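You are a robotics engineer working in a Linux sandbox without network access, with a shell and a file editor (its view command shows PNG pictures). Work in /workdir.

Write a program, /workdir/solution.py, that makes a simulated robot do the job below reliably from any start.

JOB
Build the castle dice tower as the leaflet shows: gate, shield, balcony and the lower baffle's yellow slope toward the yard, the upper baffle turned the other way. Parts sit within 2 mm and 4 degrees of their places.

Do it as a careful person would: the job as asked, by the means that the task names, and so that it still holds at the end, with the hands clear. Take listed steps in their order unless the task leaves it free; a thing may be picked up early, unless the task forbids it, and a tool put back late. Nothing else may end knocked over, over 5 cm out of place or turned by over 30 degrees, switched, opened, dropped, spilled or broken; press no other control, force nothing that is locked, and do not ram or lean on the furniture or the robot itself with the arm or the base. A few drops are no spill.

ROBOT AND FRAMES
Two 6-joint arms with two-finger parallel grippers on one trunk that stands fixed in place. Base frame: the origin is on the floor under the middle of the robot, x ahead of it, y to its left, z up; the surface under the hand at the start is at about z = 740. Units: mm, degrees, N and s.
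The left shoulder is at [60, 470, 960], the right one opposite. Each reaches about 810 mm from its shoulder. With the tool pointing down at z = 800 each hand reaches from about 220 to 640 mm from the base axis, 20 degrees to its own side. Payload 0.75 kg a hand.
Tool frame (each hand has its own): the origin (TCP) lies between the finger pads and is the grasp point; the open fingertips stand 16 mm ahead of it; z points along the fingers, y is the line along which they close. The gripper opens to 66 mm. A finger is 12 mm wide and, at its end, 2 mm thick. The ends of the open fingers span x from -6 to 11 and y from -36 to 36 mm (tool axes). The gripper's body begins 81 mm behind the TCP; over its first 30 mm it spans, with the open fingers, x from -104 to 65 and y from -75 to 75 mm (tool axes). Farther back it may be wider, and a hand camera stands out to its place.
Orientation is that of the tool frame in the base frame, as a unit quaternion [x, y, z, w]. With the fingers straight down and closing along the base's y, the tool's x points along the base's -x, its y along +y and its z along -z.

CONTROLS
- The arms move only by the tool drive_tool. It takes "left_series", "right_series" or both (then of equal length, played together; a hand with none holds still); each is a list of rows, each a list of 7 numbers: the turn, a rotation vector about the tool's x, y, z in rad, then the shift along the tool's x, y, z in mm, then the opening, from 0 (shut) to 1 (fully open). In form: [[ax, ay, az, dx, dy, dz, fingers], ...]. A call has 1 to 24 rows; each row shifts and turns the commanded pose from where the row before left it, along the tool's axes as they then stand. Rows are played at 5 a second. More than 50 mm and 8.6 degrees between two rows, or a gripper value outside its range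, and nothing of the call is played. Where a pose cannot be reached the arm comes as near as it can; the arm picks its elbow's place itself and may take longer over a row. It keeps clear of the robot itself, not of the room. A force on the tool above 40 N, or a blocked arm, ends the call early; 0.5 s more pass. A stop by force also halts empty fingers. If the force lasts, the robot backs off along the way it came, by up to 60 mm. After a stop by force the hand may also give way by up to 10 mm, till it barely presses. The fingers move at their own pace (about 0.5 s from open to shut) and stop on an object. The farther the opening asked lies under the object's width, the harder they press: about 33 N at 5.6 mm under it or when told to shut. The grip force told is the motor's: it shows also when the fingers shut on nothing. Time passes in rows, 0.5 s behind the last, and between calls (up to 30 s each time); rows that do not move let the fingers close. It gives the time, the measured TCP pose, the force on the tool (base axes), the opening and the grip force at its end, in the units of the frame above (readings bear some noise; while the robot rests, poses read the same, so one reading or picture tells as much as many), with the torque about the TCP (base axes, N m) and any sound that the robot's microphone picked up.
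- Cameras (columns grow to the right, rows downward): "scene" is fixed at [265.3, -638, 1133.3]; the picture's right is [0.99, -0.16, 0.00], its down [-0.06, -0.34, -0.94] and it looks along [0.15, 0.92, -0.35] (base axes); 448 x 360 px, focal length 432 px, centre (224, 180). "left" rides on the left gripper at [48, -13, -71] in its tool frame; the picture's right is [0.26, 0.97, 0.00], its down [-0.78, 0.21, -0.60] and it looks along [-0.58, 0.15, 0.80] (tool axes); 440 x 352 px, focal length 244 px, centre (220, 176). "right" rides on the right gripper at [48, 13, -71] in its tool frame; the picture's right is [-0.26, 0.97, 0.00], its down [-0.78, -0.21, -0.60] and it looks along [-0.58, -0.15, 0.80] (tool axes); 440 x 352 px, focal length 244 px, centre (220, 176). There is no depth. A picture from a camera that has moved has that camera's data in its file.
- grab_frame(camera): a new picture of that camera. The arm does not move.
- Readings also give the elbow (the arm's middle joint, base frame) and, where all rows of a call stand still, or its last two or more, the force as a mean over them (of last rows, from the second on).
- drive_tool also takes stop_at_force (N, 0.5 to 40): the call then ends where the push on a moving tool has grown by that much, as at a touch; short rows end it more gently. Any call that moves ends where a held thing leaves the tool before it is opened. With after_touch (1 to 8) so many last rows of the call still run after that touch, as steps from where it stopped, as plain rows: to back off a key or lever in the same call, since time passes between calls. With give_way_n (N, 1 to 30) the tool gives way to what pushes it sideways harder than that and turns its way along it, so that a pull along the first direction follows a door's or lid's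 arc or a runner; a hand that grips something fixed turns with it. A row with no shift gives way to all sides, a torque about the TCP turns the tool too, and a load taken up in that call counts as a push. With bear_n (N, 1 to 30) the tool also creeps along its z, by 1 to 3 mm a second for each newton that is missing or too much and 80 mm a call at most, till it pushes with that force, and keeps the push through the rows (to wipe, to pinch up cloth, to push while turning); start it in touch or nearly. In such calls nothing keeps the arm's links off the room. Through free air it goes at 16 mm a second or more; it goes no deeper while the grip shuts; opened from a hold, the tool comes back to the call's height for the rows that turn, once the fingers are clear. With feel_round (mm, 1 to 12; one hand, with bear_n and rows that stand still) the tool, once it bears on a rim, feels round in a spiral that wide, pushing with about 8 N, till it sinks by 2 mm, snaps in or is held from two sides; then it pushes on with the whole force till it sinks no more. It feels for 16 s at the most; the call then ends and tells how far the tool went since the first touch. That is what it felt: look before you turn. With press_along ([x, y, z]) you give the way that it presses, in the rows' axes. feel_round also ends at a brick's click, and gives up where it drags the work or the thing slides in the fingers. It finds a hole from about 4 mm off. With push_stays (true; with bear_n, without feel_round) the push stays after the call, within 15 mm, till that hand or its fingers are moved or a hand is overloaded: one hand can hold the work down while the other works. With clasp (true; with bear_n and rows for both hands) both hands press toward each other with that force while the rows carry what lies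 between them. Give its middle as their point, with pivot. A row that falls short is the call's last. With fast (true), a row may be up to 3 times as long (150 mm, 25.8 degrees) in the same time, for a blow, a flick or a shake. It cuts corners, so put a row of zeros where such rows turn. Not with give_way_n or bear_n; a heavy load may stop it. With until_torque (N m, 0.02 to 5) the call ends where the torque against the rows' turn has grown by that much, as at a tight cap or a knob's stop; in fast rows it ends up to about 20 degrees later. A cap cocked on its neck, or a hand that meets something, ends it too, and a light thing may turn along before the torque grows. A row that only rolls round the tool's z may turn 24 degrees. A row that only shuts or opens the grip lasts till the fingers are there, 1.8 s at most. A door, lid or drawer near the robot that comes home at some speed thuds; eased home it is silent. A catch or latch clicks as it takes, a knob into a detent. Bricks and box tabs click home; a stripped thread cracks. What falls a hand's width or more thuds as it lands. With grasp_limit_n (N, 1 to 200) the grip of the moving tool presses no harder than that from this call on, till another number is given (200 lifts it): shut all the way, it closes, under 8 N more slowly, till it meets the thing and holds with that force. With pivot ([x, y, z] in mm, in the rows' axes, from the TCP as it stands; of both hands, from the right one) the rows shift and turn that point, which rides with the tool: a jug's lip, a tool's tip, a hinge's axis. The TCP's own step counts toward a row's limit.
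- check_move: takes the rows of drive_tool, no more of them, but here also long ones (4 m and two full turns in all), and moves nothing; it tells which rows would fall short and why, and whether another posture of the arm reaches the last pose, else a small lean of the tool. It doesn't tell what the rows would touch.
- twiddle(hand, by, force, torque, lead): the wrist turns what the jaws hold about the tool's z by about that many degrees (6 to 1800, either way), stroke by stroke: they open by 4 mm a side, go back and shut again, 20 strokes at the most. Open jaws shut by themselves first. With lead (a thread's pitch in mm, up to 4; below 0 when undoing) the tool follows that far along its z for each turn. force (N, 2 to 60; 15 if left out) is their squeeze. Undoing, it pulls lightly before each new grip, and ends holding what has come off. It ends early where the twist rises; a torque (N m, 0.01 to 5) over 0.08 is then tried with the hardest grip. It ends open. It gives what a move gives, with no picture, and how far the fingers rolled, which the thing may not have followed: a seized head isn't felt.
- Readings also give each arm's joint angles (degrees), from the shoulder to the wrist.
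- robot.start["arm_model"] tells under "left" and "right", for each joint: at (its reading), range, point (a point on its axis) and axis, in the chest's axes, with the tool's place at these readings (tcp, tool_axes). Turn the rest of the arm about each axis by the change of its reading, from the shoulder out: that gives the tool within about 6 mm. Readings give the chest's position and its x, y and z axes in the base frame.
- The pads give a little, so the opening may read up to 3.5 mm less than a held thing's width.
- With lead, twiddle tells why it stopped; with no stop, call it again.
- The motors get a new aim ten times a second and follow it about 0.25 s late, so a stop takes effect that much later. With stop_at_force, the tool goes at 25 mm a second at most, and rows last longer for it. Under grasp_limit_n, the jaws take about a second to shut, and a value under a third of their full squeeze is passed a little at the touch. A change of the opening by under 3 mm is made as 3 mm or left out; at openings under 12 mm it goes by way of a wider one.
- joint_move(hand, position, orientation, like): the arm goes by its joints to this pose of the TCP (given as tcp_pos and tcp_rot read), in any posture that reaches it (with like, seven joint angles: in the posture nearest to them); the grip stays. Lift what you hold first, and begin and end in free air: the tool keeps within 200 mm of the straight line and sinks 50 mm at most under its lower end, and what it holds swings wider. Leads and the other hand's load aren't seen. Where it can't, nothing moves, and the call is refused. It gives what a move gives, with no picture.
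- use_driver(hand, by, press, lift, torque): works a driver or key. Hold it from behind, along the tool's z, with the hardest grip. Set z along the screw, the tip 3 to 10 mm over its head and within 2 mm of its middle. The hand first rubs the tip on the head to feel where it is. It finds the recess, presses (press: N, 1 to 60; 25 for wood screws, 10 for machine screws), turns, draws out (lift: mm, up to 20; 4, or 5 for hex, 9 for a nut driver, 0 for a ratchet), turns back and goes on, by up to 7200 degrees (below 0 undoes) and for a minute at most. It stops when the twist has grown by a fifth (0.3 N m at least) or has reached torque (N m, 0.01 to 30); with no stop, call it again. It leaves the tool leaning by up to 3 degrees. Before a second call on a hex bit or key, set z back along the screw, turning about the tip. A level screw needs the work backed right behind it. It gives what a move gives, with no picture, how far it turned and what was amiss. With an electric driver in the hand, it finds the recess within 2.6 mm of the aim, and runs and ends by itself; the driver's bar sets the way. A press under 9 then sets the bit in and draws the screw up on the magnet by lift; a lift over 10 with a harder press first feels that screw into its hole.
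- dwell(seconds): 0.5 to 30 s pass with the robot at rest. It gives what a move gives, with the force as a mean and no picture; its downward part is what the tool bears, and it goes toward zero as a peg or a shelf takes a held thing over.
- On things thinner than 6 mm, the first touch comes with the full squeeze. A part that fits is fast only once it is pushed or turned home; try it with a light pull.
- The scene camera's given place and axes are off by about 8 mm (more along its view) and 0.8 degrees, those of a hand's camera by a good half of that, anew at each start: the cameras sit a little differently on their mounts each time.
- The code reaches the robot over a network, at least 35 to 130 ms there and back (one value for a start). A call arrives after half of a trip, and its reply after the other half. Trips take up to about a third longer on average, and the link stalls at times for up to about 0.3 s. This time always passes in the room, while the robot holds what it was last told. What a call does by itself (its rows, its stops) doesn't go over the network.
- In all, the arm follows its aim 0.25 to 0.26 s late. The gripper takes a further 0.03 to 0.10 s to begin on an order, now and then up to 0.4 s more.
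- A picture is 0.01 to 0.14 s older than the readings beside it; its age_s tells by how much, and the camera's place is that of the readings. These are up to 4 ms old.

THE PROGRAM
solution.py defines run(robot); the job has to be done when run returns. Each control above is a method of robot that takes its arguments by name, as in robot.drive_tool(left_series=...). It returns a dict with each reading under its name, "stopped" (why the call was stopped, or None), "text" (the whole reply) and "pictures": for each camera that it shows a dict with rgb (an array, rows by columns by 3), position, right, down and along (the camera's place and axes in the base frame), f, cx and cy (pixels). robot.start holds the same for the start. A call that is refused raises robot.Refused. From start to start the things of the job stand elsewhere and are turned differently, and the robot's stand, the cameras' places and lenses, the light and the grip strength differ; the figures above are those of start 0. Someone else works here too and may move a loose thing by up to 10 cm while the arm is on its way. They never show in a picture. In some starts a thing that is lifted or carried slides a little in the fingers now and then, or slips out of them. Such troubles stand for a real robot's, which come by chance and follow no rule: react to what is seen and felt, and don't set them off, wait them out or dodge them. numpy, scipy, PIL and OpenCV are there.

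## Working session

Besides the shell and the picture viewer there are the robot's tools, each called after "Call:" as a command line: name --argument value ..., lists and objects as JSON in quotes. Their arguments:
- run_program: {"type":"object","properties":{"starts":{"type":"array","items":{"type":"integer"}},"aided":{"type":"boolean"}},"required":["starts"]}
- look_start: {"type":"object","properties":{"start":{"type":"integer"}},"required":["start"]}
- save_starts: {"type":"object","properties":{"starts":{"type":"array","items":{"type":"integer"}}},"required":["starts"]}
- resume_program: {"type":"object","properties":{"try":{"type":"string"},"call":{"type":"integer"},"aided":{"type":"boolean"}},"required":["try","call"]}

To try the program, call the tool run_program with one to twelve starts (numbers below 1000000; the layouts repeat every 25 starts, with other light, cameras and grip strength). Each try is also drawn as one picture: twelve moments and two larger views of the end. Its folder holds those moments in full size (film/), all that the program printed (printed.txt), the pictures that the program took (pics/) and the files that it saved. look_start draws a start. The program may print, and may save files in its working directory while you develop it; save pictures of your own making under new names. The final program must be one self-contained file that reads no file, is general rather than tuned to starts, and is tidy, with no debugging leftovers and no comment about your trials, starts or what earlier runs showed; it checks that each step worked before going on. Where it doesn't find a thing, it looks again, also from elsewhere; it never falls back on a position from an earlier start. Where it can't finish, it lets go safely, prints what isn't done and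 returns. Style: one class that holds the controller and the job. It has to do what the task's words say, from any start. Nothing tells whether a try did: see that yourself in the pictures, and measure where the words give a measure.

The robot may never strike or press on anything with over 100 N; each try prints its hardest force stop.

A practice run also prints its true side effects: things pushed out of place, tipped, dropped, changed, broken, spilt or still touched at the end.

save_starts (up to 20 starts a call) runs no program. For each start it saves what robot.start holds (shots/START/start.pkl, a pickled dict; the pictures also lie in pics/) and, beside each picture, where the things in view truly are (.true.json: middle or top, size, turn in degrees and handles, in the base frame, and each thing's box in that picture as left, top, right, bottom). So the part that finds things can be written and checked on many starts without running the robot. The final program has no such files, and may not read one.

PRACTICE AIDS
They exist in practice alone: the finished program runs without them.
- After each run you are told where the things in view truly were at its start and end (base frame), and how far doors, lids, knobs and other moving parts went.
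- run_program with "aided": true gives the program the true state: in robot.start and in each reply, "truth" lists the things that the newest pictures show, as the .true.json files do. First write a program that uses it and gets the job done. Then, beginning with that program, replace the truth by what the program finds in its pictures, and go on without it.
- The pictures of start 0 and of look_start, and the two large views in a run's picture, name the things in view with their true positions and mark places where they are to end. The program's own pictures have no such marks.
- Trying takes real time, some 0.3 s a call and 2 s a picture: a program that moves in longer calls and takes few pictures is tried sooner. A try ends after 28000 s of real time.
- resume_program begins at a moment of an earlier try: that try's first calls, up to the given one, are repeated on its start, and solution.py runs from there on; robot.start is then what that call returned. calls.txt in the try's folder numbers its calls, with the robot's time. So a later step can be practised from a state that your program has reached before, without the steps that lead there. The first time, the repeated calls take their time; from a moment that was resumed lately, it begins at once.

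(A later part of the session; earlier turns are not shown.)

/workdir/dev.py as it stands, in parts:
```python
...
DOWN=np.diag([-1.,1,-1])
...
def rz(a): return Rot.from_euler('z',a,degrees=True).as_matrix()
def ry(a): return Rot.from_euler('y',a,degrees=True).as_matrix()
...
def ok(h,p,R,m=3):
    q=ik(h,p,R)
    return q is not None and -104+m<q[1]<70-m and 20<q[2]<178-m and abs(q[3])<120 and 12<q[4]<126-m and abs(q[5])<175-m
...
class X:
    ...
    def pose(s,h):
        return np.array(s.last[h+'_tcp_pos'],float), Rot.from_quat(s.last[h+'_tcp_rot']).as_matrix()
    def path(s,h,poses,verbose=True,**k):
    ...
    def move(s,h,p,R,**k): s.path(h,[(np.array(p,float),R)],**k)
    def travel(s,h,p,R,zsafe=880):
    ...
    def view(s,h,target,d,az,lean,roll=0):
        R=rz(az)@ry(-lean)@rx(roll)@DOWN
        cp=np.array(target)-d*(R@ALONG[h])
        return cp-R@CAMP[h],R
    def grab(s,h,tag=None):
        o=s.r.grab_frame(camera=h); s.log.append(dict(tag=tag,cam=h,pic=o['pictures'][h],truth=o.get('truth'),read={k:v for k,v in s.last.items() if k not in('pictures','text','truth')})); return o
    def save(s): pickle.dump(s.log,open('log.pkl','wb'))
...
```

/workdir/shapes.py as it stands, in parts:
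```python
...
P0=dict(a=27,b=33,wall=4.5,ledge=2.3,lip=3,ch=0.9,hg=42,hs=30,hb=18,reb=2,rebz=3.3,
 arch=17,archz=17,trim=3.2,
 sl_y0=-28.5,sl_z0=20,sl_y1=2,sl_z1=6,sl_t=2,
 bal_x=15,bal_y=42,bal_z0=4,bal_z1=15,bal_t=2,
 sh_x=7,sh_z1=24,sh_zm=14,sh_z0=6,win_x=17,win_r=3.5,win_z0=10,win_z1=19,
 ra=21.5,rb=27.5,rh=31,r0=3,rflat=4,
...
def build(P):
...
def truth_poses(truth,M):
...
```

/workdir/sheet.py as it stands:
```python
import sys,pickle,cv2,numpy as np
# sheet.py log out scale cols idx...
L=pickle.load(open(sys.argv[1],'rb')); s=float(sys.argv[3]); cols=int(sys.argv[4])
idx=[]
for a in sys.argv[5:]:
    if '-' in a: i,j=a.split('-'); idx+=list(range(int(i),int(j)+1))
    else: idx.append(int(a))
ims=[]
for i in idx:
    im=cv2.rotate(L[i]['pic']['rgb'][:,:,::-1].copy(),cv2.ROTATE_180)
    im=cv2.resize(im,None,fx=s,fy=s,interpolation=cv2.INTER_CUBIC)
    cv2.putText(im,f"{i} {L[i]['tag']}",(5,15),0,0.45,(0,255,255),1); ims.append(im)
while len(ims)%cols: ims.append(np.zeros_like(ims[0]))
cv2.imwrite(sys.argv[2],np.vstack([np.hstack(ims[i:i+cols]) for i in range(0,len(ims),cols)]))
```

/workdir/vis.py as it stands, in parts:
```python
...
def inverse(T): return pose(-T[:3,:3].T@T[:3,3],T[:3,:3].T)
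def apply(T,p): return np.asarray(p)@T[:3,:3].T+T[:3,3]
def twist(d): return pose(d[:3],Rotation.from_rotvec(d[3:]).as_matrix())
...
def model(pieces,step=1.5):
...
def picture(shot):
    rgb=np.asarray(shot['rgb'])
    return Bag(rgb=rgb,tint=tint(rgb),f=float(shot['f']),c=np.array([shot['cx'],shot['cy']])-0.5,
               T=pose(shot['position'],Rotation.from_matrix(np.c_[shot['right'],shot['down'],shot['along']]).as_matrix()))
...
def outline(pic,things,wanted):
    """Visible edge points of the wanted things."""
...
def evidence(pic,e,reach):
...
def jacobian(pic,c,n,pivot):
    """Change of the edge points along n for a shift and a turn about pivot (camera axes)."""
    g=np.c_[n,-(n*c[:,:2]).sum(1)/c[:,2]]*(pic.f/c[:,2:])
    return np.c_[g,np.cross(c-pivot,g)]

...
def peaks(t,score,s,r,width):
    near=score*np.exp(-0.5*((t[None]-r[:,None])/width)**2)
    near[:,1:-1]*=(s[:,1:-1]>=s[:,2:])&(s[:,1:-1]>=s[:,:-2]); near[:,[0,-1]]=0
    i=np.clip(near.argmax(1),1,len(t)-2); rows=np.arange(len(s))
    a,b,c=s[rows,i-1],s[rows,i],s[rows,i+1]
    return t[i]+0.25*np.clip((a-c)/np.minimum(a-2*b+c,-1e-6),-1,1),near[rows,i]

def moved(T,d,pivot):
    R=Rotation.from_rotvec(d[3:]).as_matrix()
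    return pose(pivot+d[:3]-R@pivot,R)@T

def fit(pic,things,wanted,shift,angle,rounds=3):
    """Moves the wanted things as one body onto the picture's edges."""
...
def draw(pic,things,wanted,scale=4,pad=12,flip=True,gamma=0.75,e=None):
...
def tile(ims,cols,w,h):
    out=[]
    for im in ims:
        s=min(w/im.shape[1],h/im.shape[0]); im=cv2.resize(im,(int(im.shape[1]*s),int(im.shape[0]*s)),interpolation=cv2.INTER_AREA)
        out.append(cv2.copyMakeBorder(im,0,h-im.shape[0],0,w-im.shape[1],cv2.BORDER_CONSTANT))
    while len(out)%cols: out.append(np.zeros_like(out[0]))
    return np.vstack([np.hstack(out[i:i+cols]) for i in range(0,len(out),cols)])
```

View /workdir/tmp/a.png

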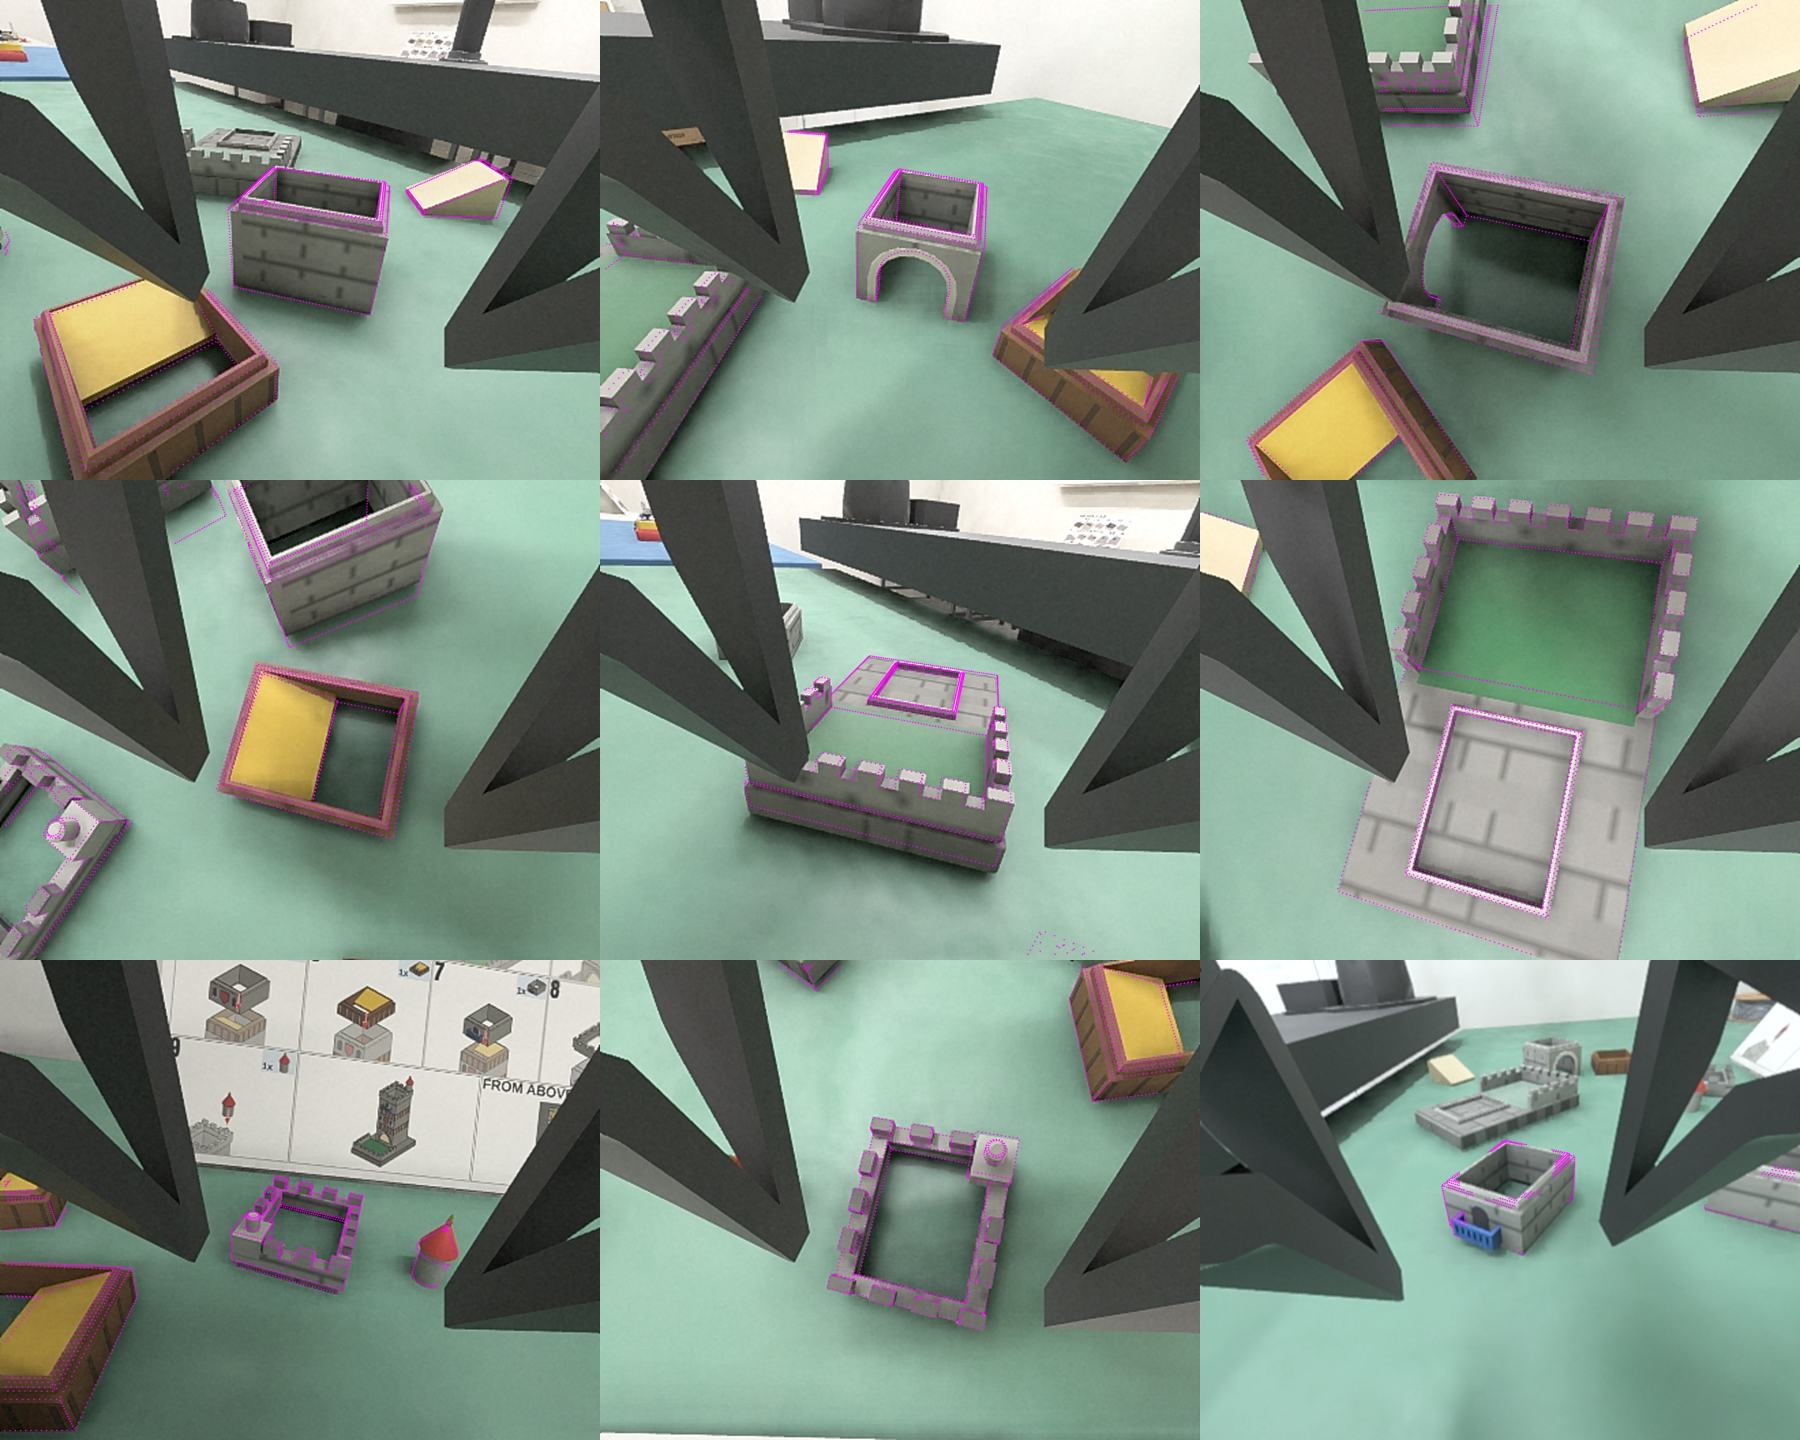

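```bash
cd /workdir; cat > solution.py <<'E'
import sys; sys.path.insert(0,'/workdir')
from dev import *
def run(robot):
    x=X(robot)
    T={}
    for t in robot.start['truth']: T.setdefault(t['name'],t)
    for h,s in(('left',1),('right',-1)):
        x.travel(h,np.array([400,560*s if s>0 else -330,850.]),rz(90*s if s>0 else 0)@ry(25)@DOWN)
        for o in (1,0.8,0.6,0.4,0.2,0):
            x.op[h]=o; x.last=robot.drive_tool(**{h+'_series':[[0,0,0,0,0,0,o]]*3}); x.grab(h,('fingers',o)); print(x.last[h+'_finger_gap'])
        x.op[h]=1
    # look at the right gripper with the left camera
    x.travel('left',np.array([330,300,950.]),DOWN)
    for yaw in (0,45,90,135,180):
        x.travel('right',np.array([330,-20,860.]),rz(yaw)@DOWN)
        p,R=x.view('left',[330,-20,900],240,-90,40)
        print(ok('left',p,R)); x.travel('left',p,R); x.grab('left',('other',yaw))
    x.travel('left',np.array([330,300,950.]),DOWN)
    x.travel('right',np.array([330,-330,950.]),DOWN)
    c=T['castle courtyard']; Rc=rz(c['yaw']); 
    g=np.array([*c['centre'][:2],740])+Rc@[44.5,-25,0]
    R=rz(c['yaw']-90)@DOWN
    x.op['left']=0.55
    x.travel('left',g+[0,0,70],R); x.move('left',g+[0,0,70],R); x.grab('left','above')
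    x.move('left',g+[0,0,40],R); x.move('left',g+[0,0,33],R,stop_at_force=15); x.grab('left','at')
    x.last=robot.drive_tool(left_series=[[0,0,0,0,0,0,0]]*3); x.op['left']=0; print(x.last['left_finger_gap'],x.last['left_grip_force']); x.grab('left','shut')
    p,R=x.pose('left')
    x.move('left',p+[0,0,25],R); x.grab('left','lifted'); x.grab('scene','lifted'); print(x.log[-1]['truth'])
    x.move('left',p+[70,-10,25],rz(-40)@R); x.grab('left','moved'); print(x.log[-1]['truth'])
    x.move('left',p+[70,-10,-3],rz(-40)@R,stop_at_force=10)
    x.last=robot.drive_tool(left_series=[[0,0,0,0,0,0,0.5]]*3); x.op['left']=0.5
    x.move('left',p+[70,-10,80],rz(-40)@R); x.grab('left','done')
    x.save()
E
```

```text
(no output)
```

Call:
run_program --starts '[0]' --aided true

```text
start 0: the program ran to its end; ended at 75 s after 61 calls; force stops 0; side effects: none; picture: runs/005_start0/film.png
truly, at the start (base frame, mm): castle courtyard middle [342.0, 100.0, 754.0], turned 135.0 degrees; beige ramp middle [249.0, 256.0, 755.0], turned 52.0 degrees; gate storey middle [396.0, 261.0, 762.0], turned 37.0 degrees; baffle floor middle [483.0, 280.0, 750.0], turned 2.0 degrees; shield storey middle [535.0, -51.0, 756.0], turned 153.0 degrees; baffle floor middle [574.0, 348.0, 750.0], turned 16.0 degrees; balcony storey middle [377.0, -77.0, 756.0], turned -26.0 degrees; battlements middle [560.0, 172.0, 755.0], turned 74.0 degrees; red roofed turret middle [537.0, 104.0, 758.0], turned -86.0 degrees; leaflet middle [737.0, 79.0, 873.0], turned -91.0 degrees
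truly, at the end (base frame, mm): castle courtyard middle [380.0, 91.0, 754.0], turned 95.0 degrees; beige ramp middle [249.0, 256.0, 755.0], turned 52.0 degrees; gate storey middle [396.0, 261.0, 762.0], turned 37.0 degrees; baffle floor middle [483.0, 280.0, 750.0], turned 2.0 degrees; shield storey middle [535.0, -51.0, 756.0], turned 153.0 degrees; baffle floor middle [574.0, 348.0, 750.0], turned 16.0 degrees; balcony storey middle [377.0, -77.0, 756.0], turned -26.0 degrees; battlements middle [560.0, 172.0, 755.0], turned 74.0 degrees; red roofed turret middle [537.0, 104.0, 758.0], turned -86.0 degrees; leaflet middle [737.0, 79.0, 873.0], turned -91.0 degrees
.0, 66.0, 45.0], 'yaw': 37.0, 'tilt': 0, 'foot_top_z': [740.0, 785.0]}, {'name': 'baffle floor', 'centre': [483.0, 280.0, 750.0], 'size': [54.0, 66.0, 21.0], 'yaw': 2.0, 'tilt': 0, 'foot_top_z': [740.0, 761.0]}, {'name': 'shield storey', 'centre': [535.0, -51.0, 756.0], 'size': [54.0, 66.0, 33.0], 'yaw': 153.0, 'tilt': 0, 'foot_top_z': [740.0, 773.0]}, {'name': 'balcony storey', 'centre': [377.0, -77.0, 756.0], 'size': [54.0, 75.0, 33.0], 'yaw': -26.0, 'tilt': 0, 'foot_top_z': [740.0, 773.0]}, {'name': 'battlements', 'centre': [560.0, 172.0, 755.0], 'size': [58.0, 70.0, 30.0], 'yaw': 74.0, 'tilt': 0, 'foot_top_z': [740.0, 770.0]}, {'name': 'leaflet', 'centre': [737.0, 79.0, 873.0], 'size': [420.0, 193.0, 265.0], 'yaw': -91.0, 'tilt': 0, 'foot_top_z': [740.0, 1005.0]}]
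left cmd [397.6 139.5 796.5] err [ 0.2 -1.7 17.2] [-0.98 -0.77 -0.01] None 69.2 [-10.4, 10.6, -3.0]
[{'name': 'castle courtyard', 'centre': [381.0, 88.0, 798.0], 'size': [96.0, 152.0, 29.0], 'yaw': 95.0, 'tilt': 3, 'foot_top_z': [779.0, 817.0]}, {'name': 'beige ramp', 'centre': [249.0, 256.0, 755.0], 'size': [43.0, 55.0, 31.0], 'yaw': 52.0, 'tilt': 0, 'foot_top_z': [740.0, 771.0]}, {'name': 'gate storey', 'centre': [396.0, 261.0, 762.0], 'size': [54.0, 66.0, 45.0], 'yaw': 37.0, 'tilt': 0, 'foot_top_z': [740.0, 785.0]}, {'name': 'baffle floor', 'centre': [483.0, 280.0, 750.0], 'size': [54.0, 66.0, 21.0], 'yaw': 2.0, 'tilt': 0, 'foot_top_z': [740.0, 761.0]}, {'name': 'shield storey', 'centre': [535.0, -51.0, 756.0], 'size': [54.0, 66.0, 33.0], 'yaw': 153.0, 'tilt': 0, 'foot_top_z': [740.0, 773.0]}, {'name': 'baffle floor', 'centre': [574.0, 348.0, 750.0], 'size': [54.0, 66.0, 21.0], 'yaw': 16.0, 'tilt': 0, 'foot_top_z': [740.0, 761.0]}, {'name': 'balcony storey', 'centre': [377.0, -77.0, 756.0], 'size': [54.0, 75.0, 33.0], 'yaw': -26.0, 'tilt': 0, 'foot_top_z': [740.0, 773.0]}, {'name': 'battlements', 'centre': [560.0, 172.0, 755.0], 'size': [58.0, 70.0, 30.0], 'yaw': 74.0, 'tilt': 0, 'foot_top_z': [740.0, 770.0]}, {'name': 'leaflet', 'centre': [737.0, 79.0, 873.0], 'size': [420.0, 193.0, 265.0], 'yaw': -91.0, 'tilt': 0, 'foot_top_z': [740.0, 1005.0]}]
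left cmd [397.6 139.5 768.5] err [-0.7  0.6  6.7] [ 0.11  0.31 -0.35] stopped in row 2 (left hand): the force on the tool changed by as much as was asked; the commanded pose now lies on the row's line, as far along as the tool got 71.8 [-6.2, 5.5, -4.2]
left cmd [397.6 139.5 851.5] err [-0.6  0.4 -9.6] [0.33 0.55 0.1 ] None 75.2 [0.1, 0.1, -7.7]
```

```bash
cd /workdir; cut -c1-230 runs/005_start0/printed.txt; python3 sheet.py runs/005_start0/log.pkl tmp/a.png 1 4 0 2 4 5 6 8 10 11 12 13 14 15 16 18 19 20
```

```text
left cmd [400. 560. 850.] err [ 2.3 -2.9  3.5] [-0.5  -0.83 -0.73] None 4.2 [1.4, 0.6, 6.2]
66.0
53.0
40.0
26.0
12.9
0.0
right cmd [ 400. -330.  850.] err [3.3 6.8 5.1] [ 1.08 -0.76  0.11] None 15.9 [2.4, 1.6, 4.4]
66.0
53.0
40.0
26.0
12.9
0.0
left cmd [330. 300. 950.] err [ 3.3  0.6 -8.1] [0.8  1.26 0.8 ] None 28.7 [10.8, -5.7, -2.1]
right cmd [330. -20. 860.] err [-0.1 -5.  -3.7] [-1.03  0.46 -0.  ] None 32.2 [-5.5, -9.8, 2.5]
True
left cmd [306.4 127.5 935. ] err [-1.8  0.4 10.6] [-0.31 -1.45 -0.42] None 36.8 [2.3, 1.2, 5.3]
right cmd [330. -20. 860.] err [-1.1 -0.4 -2.6] [-0.26  0.02 -0.48] None 39.0 [-8.8, -15.9, -0.5]
True
left cmd [306.4 127.5 935. ] err [-1.9 -0.5 -0.7] [ 0.05 -0.06 -0.41] None 40.0 [-2.9, 1.6, 3.7]
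right cmd [330. -20. 860.] err [-0.4  0.8 -2.1] [-0.   -0.16  0.08] None 42.2 [1.7, 3.1, 2.0]
True
left cmd [306.4 127.5 935. ] err [-0.2  0.3 -1. ] [0.05 0.1  0.05] None 43.2 [-4.1, 2.3, 2.6]
right cmd [330. -20. 860.] err [-1.  -0.2 -2.1] [-0.21  0.09 -0.28] None 45.3 [-5.8, -8.3, -0.2]
True
left cmd [306.4 127.5 935. ] err [-0.2  0.3 -1. ] [0.05 0.1  0.05] None 46.3 [-4.2, 1.6, 2.7]
right cmd [330. -20. 860.] err [-0.6 -0.8 -2. ] [-0.34  0.23  0.23] None 48.5 [-5.6, -9.4, -1.7]
True
left cmd [306.4 127.5 935. ] err [-0.2  0.3 -1.1] [0.05 0.1  0.05] None 49.5 [-4.8, 2.5, 1.5]
left cmd [330. 300. 950.] err [-1.6 -1.4 -9.9] [ 0.69  1.49 -0.46] None 54.0 [0.3, -1.3, -7.8]
right cmd [ 330. -330.  950.] err [ 0.9  2.5 -3. ] [0.69 0.92 0.57] None 59.4 [10.7, 6.5, 0.9]
left cmd [328.2 149.1 810. ] err [ 5.4  2.7 12.3] [-0.24 -1.22  0.39] None 62.0 [-7.1, 8.5, 3.5]
left cmd [328.2 149.1 810. ] err [ 1.8 -1.1  0.4] [-0.08 -0.41  0.18] None 62.8 [-6.8, 9.2, 2.4]
left cmd [328.2 149.1 780. ] err [ 1.5 -4.4  2.9] [-0.68 -0.16 -0.44] None 63.7 [1.9, -3.0, 4.5]
left cmd [328.2 149.1 773. ] err [-0.5 -0.7 -0.8] [-0.04  0.11 -0.08] None 64.7 [1.8, -3.7, 5.0]
4.8 33.1
left cmd [327.6 149.5 796.5] err [ -5.5   7.  -22.6] [1.96 1.56 0.  ] None 67.2 [6.0, -9.7, -13.6]
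[{'name': 'castle courtyard', 'centre': [337.0, 107.0, 756.0], 'size': [96.0, 152.0, 29.0], 'yaw': 135.0, 'tilt': 2, 'foot_top_z': [740.0, 772.0]}, {'name': 'beige ramp', 'centre': [249.0, 256.0, 755.0], 'size': [43.0, 55.0, 31.0]
left cmd [397.6 139.5 796.5] err [ 0.2 -1.7 17.2] [-0.98 -0.77 -0.01] None 69.2 [-10.4, 10.6, -3.0]
[{'name': 'castle courtyard', 'centre': [381.0, 88.0, 798.0], 'size': [96.0, 152.0, 29.0], 'yaw': 95.0, 'tilt': 3, 'foot_top_z': [779.0, 817.0]}, {'name': 'beige ramp', 'centre': [249.0, 256.0, 755.0], 'size': [43.0, 55.0, 31.0], 
left cmd [397.6 139.5 768.5] err [-0.7  0.6  6.7] [ 0.11  0.31 -0.35] stopped in row 2 (left hand): the force on the tool changed by as much as was asked; the commanded pose now lies on the row's line, as far along as the tool got
left cmd [397.6 139.5 851.5] err [-0.6  0.4 -9.6] [0.33 0.55 0.1 ] None 75.2 [0.1, 0.1, -7.7]
```

View /workdir/tmp/a.png

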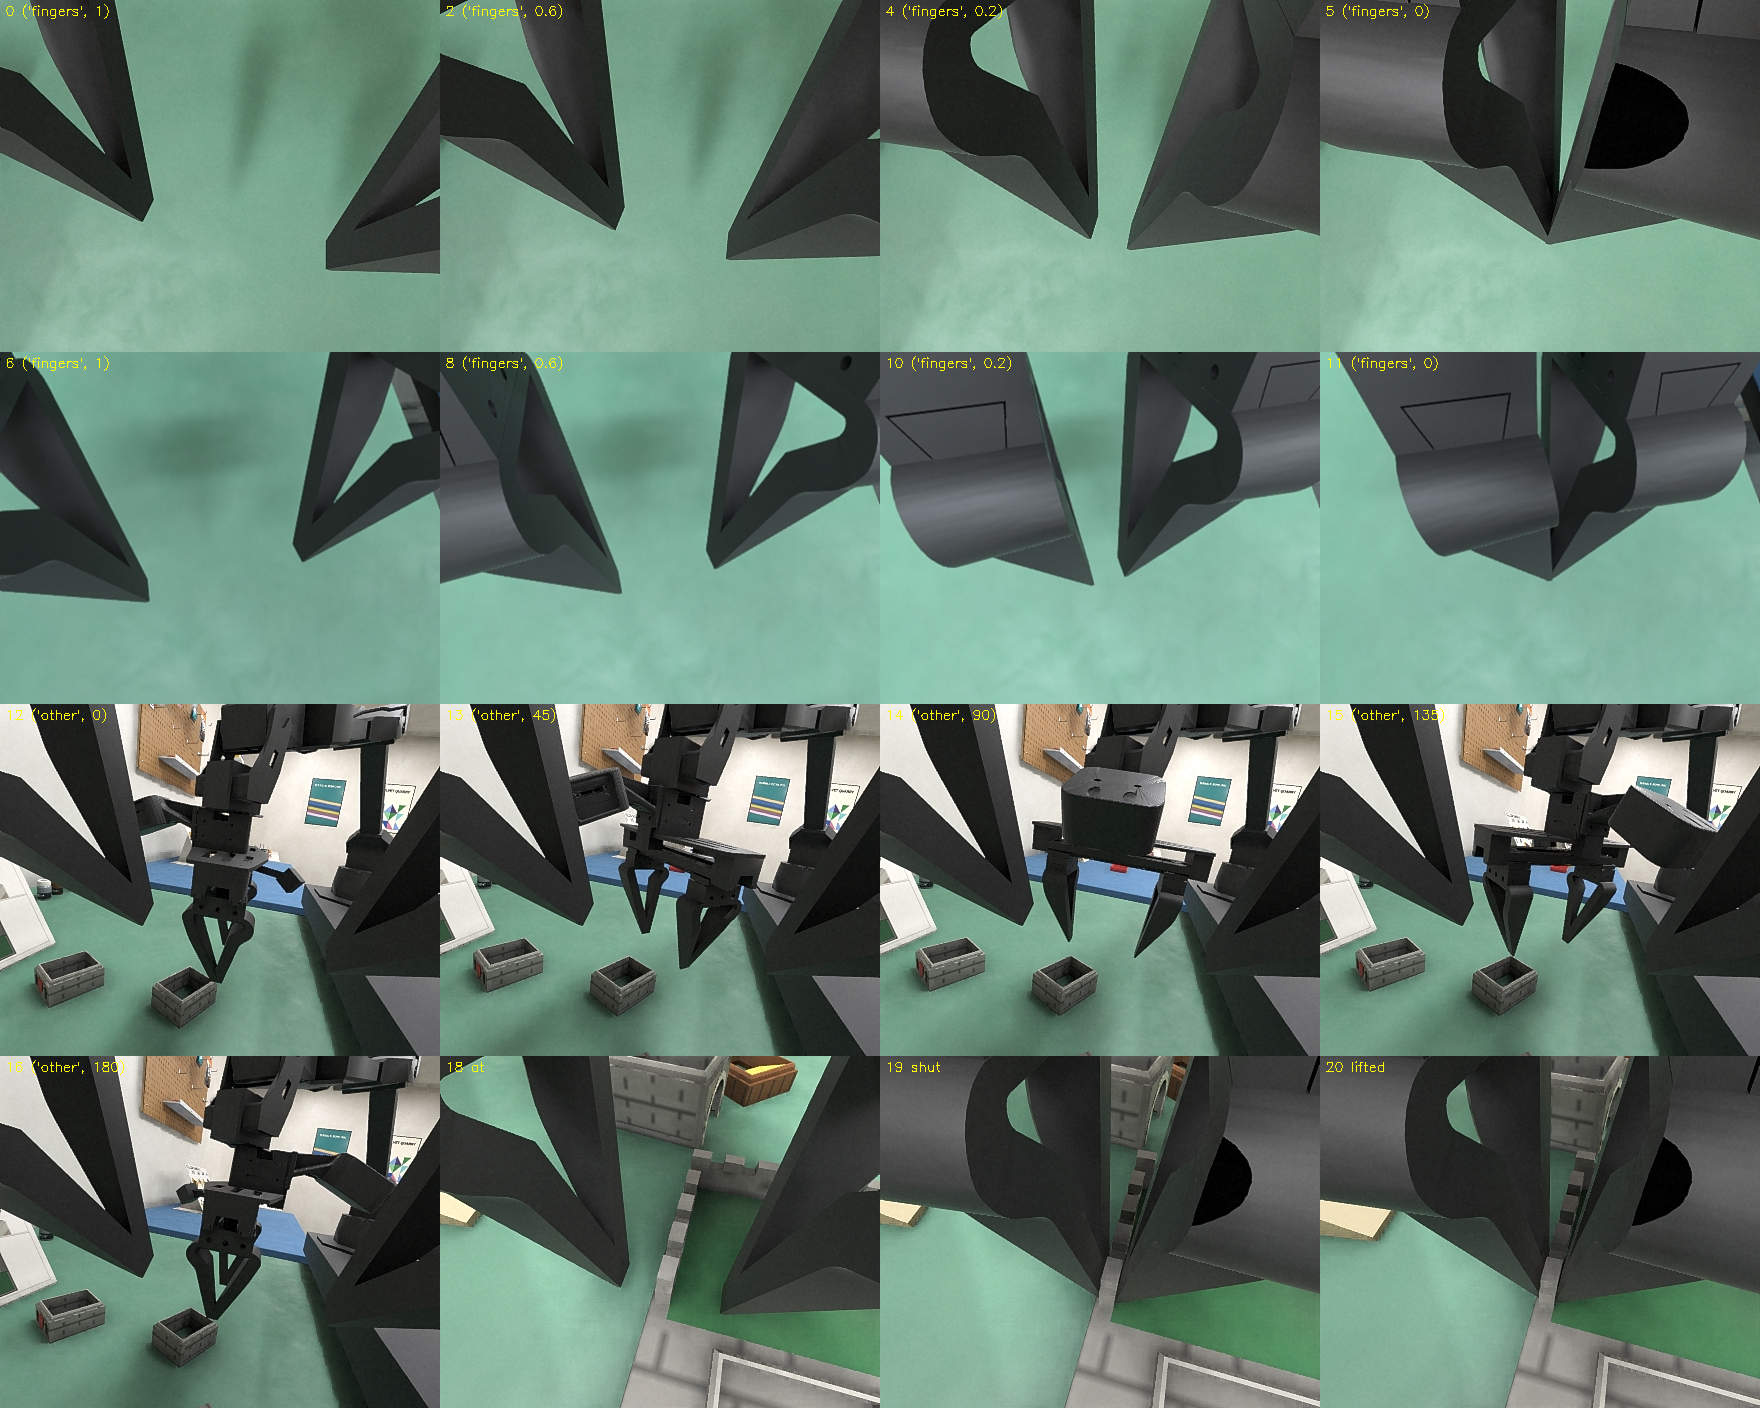

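```bash
cd /workdir; export OMP_NUM_THREADS=1 OPENBLAS_NUM_THREADS=1; cat > ba.py <<'E'
import pickle,time,json,sys
from shapes import *
L=pickle.load(open('runs/004_start0/log.pkl','rb')); mask=pickle.load(open('tmp/mask0.pkl','rb'))
P=dict(P0); P.update(gy=-3,cy=-9)
M={k:model(v) for k,v in build(P).items()}
W=truth_poses(json.load(open('shots/0/pics/000_scene.true.json'))['things'],M)
C=pickle.load(open('tmp/cams4.pkl','rb'))
try: P1,W,C=pickle.load(open('tmp/ba.pkl','rb')); P.update(P1)
except FileNotFoundError: pass
for a in sys.argv[2:]: k,v=a.split('='); P[k]=float(v)
fixed={'a','b','ca','cb','ba','bb','trim','sl_y0'}
keys=[k for k in P if k not in fixed]
bad={23,32}
pics=[]
for l in L:
    pic=picture(l['pic']); pic.mask=mask[l['cam']]; pics.append(pic)
def verts(P): return {k:np.vstack([p for p,_ in v]) for k,v in build(P).items()}
for it in range(int(sys.argv[1])):
    M={k:model(v) for k,v in build(P).items()}; V0=verts(P)
    dV={n:np.zeros((len(keys),)+V0[n].shape) for n in V0}
    for q,k in enumerate(keys):
        V=verts({**P,k:P[k]+0.01})
        for n in V: dV[n][q]=(V[n]-V0[n])/0.01
    nP=len(keys); nW=3*len(W); N=nP+nW+6*len(L)+2
    A=np.zeros((N,N)); b=np.zeros(N); qs=[]
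    for i,pic in enumerate(pics):
        if i in bad: continue
        things=[(M[n],inverse(C[i])@T) for n,T in W]
        want=[k for k,(m,T) in enumerate(things) if np.linalg.norm(apply(T,m.centre))<280]
        if it==0:
            best=None
            for tr in range(6):
                rng=np.random.default_rng(tr); pv=apply(things[want[0]][1],[0,0,20]); d=rng.standard_normal(6)*([1,1,3,.02,.02,.005])*(tr>0)
                f=fit(pic,[(m,moved(T,d,np.array([0,0,130]))) for m,T in things],want,2,1.5,3)
                if best is None or f.quality>best.quality: best=f
            C[i]=W[want[0]][1]@inverse(best.things[want[0]][1]); things=[(M[n],inverse(C[i])@T) for n,T in W]
        e=outline(pic,things,want); t,score,s=evidence(pic,e,5)
        at,q=peaks(t,score,s,np.zeros(len(e.k)),1.5 if it<3 else 0.9); w=q*e.w; qs.append(w.sum()/e.w.sum())
        J=np.zeros((len(at),N)); Jc=jacobian(pic,e.c,e.n,np.zeros(3)); J[:,nP+nW+6*i:nP+nW+6*i+6]=Jc
        un=(e.uv-pic.c)/pic.f
        J[:,-2]=(un*e.n).sum(1); J[:,-1]=(un*e.n).sum(1)*(un**2).sum(1)
        for k in want:
            sel=e.k==k; m,T=things[k]; idx=e.idx[sel]; g=Jc[sel,:3]@T[:3,:3]
            dp=dV[W[k][0]][:,m.i[idx]]*(1-m.t[idx])+dV[W[k][0]][:,m.j[idx]]*m.t[idx]
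            J[sel,:nP]=np.einsum('qnj,nj->nq',dp,g)
            J[sel,nP+3*k:nP+3*k+3]=np.c_[g[:,:2],np.cross(m.p[idx],g)[:,2]]
        A+=(J.T*w)@J; b+=J.T@(w*at)
    reg=np.r_[np.full(nP,5.),np.tile([3,3,1e4],len(W)),np.tile([.1,.1,.1,100,100,100],len(L)),1e9,1e9]
    d=np.linalg.solve(A+np.diag(reg),b); sd=np.sqrt(np.diag(np.linalg.inv(A+np.diag(reg))))
    reg[-2:]=1e-3; d2=np.linalg.solve(A+np.diag(reg),b)
    for q,k in enumerate(keys): P[k]+=d[q]
    W=[(n,T@twist(np.r_[d[nP+3*k:nP+3*k+2],0,0,0,d[nP+3*k+2]])) for k,(n,T) in enumerate(W)]
    C=[c@inverse(twist(d[nP+nW+6*i:nP+nW+6*i+6])) for i,c in enumerate(C)]
    print(it,np.mean(qs).round(3),'df,k1',d2[-2:].round(2))
print(np.round(qs,2))
print(' '.join(f'{k}={P[k]:.2f}({sd[q]:.2f})' for q,k in enumerate(keys)))
print([(n,T[:2,3].round(1).tolist(),round(np.degrees(np.arctan2(T[1,0],T[0,0])),1)) for n,T in W])
pickle.dump((P,W,C),open('tmp/ba.pkl','wb'))
E
time python3 ba.py 10; time python3 ba.py 10
```

```text
0 0.662 df,k1 [-0.16  0.03]
1 0.685 df,k1 [0.09 0.05]
2 0.695 df,k1 [0.07 0.02]
3 0.607 df,k1 [0.07 0.02]
4 0.609 df,k1 [0.07 0.09]
5 0.614 df,k1 [0.11 0.09]
6 0.616 df,k1 [0.13 0.11]
7 0.619 df,k1 [0.13 0.07]
8 0.622 df,k1 [0.17 0.04]
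9 0.625 df,k1 [0.21 0.  ]
[0.63 0.56 0.63 0.66 0.51 0.53 0.55 0.62 0.58 0.62 0.69 0.62 0.58 0.67
 0.59 0.64 0.63 0.62 0.66 0.65 0.63 0.75 0.72 0.69 0.69 0.73 0.63 0.7
 0.72 0.72 0.72 0.67 0.59 0.54 0.55 0.54 0.56 0.56 0.57 0.57 0.53]
wall=4.70(0.01) ledge=2.52(0.01) lip=4.03(0.01) ch=0.97(0.01) hg=40.64(0.03) hs=29.49(0.05) hb=16.35(0.03) reb=0.59(0.09) rebz=3.31(0.03) arch=16.81(0.04) archz=16.94(0.09) sl_z0=20.82(0.04) sl_y1=2.49(0.02) sl_z1=5.73(0.05) sl_t=1.08(0.08) bal_x=14.29(0.06) bal_y=42.50(0.06) bal_z0=9.54(0.22) bal_z1=15.93(0.14) bal_t=2.34(0.06) sh_x=7.31(0.31) sh_z1=25.03(0.44) sh_zm=14.00(0.45) sh_z0=6.00(0.45) win_x=17.00(0.45) win_r=3.50(0.45) win_z0=10.00(0.45) win_z1=19.00(0.45) ra=21.62(0.08) rb=27.44(0.23) rh=25.36(0.38) r0=3.42(0.10) rflat=1.31(0.44) cz=12.93(0.04) cin=1.20(0.02) cw=5.35(0.02) cwz=25.65(0.04) cmz=30.69(0.04) cy=-8.11(0.06) rim_y=32.44(0.03) cm=4.14(0.01) cms=14.18(0.01) cmy0=-56.46(0.03) cmyd=14.11(0.02) gy=-4.04(0.03) bz0=4.16(0.04) bz1=14.50(0.04) bmz=20.40(0.04) bmt=5.04(0.02) bmw=4.49(0.02) bmx=24.48(0.03) bmy=15.94(0.03) blk=16.11(0.03) blkz=21.13(0.05) pegr=3.52(0.02) pegz=28.53(0.05) pegc=-0.06(0.03) bin=7.17(0.02) tr=7.80(0.05) tz=20.04(0.08) trr=9.89(0.04) tcz=35.32(0.08) ttz=39.87(0.13) ttr=1.54(0.04)
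[('yard', [341.9, 99.6], np.float64(135.3)), ('ramp', [248.8, 256.2], np.float64(51.5)), ('gate', [396.0, 261.4], np.float64(36.6)), ('baffle', [483.3, 280.4], np.float64(1.8)), ('shield', [535.5, -51.6], np.float64(152.6)), ('baffle', [573.3, 347.9], np.float64(16.1)), ('balcony', [378.7, -73.3], np.float64(-26.3)), ('crown', [560.2, 172.3], np.float64(73.7)), ('turret', [537.6, 103.7], np.float64(-85.4))]
0 0.721 df,k1 [-0.02  0.17]
1 0.732 df,k1 [-0.23  0.18]
2 0.737 df,k1 [-0.17  0.29]
3 0.661 df,k1 [0.14 0.36]
4 0.664 df,k1 [0.22 0.35]
5 0.666 df,k1 [0.26 0.32]
6 0.668 df,k1 [0.33 0.28]
7 0.669 df,k1 [0.4  0.25]
8 0.669 df,k1 [0.45 0.22]
9 0.67 df,k1 [0.42 0.22]
[0.68 0.69 0.71 0.66 0.67 0.72 0.68 0.69 0.7  0.74 0.8  0.68 0.68 0.68
 0.7  0.7  0.66 0.66 0.7  0.7  0.65 0.71 0.72 0.75 0.73 0.73 0.69 0.72
 0.72 0.74 0.74 0.68 0.59 0.54 0.55 0.53 0.57 0.56 0.57 0.54 0.55]
wall=4.94(0.01) ledge=2.44(0.01) lip=4.76(0.01) ch=1.36(0.01) hg=39.35(0.03) hs=29.33(0.05) hb=15.28(0.02) reb=1.05(0.09) rebz=3.25(0.03) arch=16.85(0.04) archz=15.82(0.09) sl_z0=20.37(0.04) sl_y1=2.98(0.02) sl_z1=6.81(0.04) sl_t=0.61(0.05) bal_x=14.36(0.06) bal_y=42.67(0.06) bal_z0=9.72(0.25) bal_z1=15.52(0.13) bal_t=2.41(0.06) sh_x=7.30(0.31) sh_z1=26.27(0.44) sh_zm=14.00(0.45) sh_z0=6.00(0.45) win_x=17.00(0.45) win_r=3.50(0.45) win_z0=10.00(0.45) win_z1=19.00(0.45) ra=21.74(0.06) rb=27.25(0.22) rh=31.28(0.35) r0=3.50(0.09) rflat=4.07(0.42) cz=14.07(0.03) cin=1.68(0.02) cw=5.13(0.02) cwz=27.13(0.04) cmz=32.22(0.03) cy=-8.06(0.06) rim_y=32.22(0.03) cm=4.07(0.01) cms=14.06(0.01) cmy0=-56.17(0.03) cmyd=14.04(0.02) gy=-4.08(0.03) bz0=3.72(0.04) bz1=14.24(0.04) bmz=20.11(0.04) bmt=5.00(0.02) bmw=4.51(0.02) bmx=24.47(0.03) bmy=15.93(0.03) blk=15.61(0.03) blkz=20.84(0.05) pegr=3.56(0.02) pegz=28.23(0.05) pegc=-0.07(0.03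) bin=7.11(0.02) tr=7.83(0.05) tz=19.93(0.08) trr=9.97(0.04) tcz=35.11(0.08) ttz=39.82(0.13) ttr=1.52(0.04)
[('yard', [342.0, 99.7], np.float64(135.2)), ('ramp', [248.7, 256.3], np.float64(51.0)), ('gate', [396.0, 261.5], np.float64(36.5)), ('baffle', [483.5, 280.4], np.float64(1.7)), ('shield', [535.8, -51.8], np.float64(152.4)), ('baffle', [573.3, 347.6], np.float64(16.0)), ('balcony', [378.6, -73.6], np.float64(-26.4)), ('crown', [560.1, 172.4], np.float64(73.6)), ('turret', [537.4, 103.7], np.float64(-84.7))]
real	0m46.242s
user	0m45.723s
sys	0m0.632s

real	0m47.243s
user	0m46.846s
sys	0m0.549s
```

```bash
cd /workdir; export OMP_NUM_THREADS=1 OPENBLAS_NUM_THREADS=1; cat > t3.py <<'E'
import pickle,sys
from shapes import *
L=pickle.load(open('runs/004_start0/log.pkl','rb')); mask=pickle.load(open('tmp/mask0.pkl','rb'))
P,W,C=pickle.load(open('tmp/ba.pkl','rb'))
M={k:model(v) for k,v in build(P).items()}
ims=[]
for a in sys.argv[1:]:
    i,k=map(int,a.split(':'))
    pic=picture(L[i]['pic']); pic.mask=mask[L[i]['cam']]
    things=[(M[n],inverse(C[i])@T) for n,T in W]
    ims.append(draw(pic,things,[k],6,6))
cv2.imwrite('tmp/a.png',tile(ims,3,600,500))
E
python3 t3.py 19:0 20:0 4:2 1:3 29:7 29:8 25:7 34:6 2:1
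```

```text
(no output)
```

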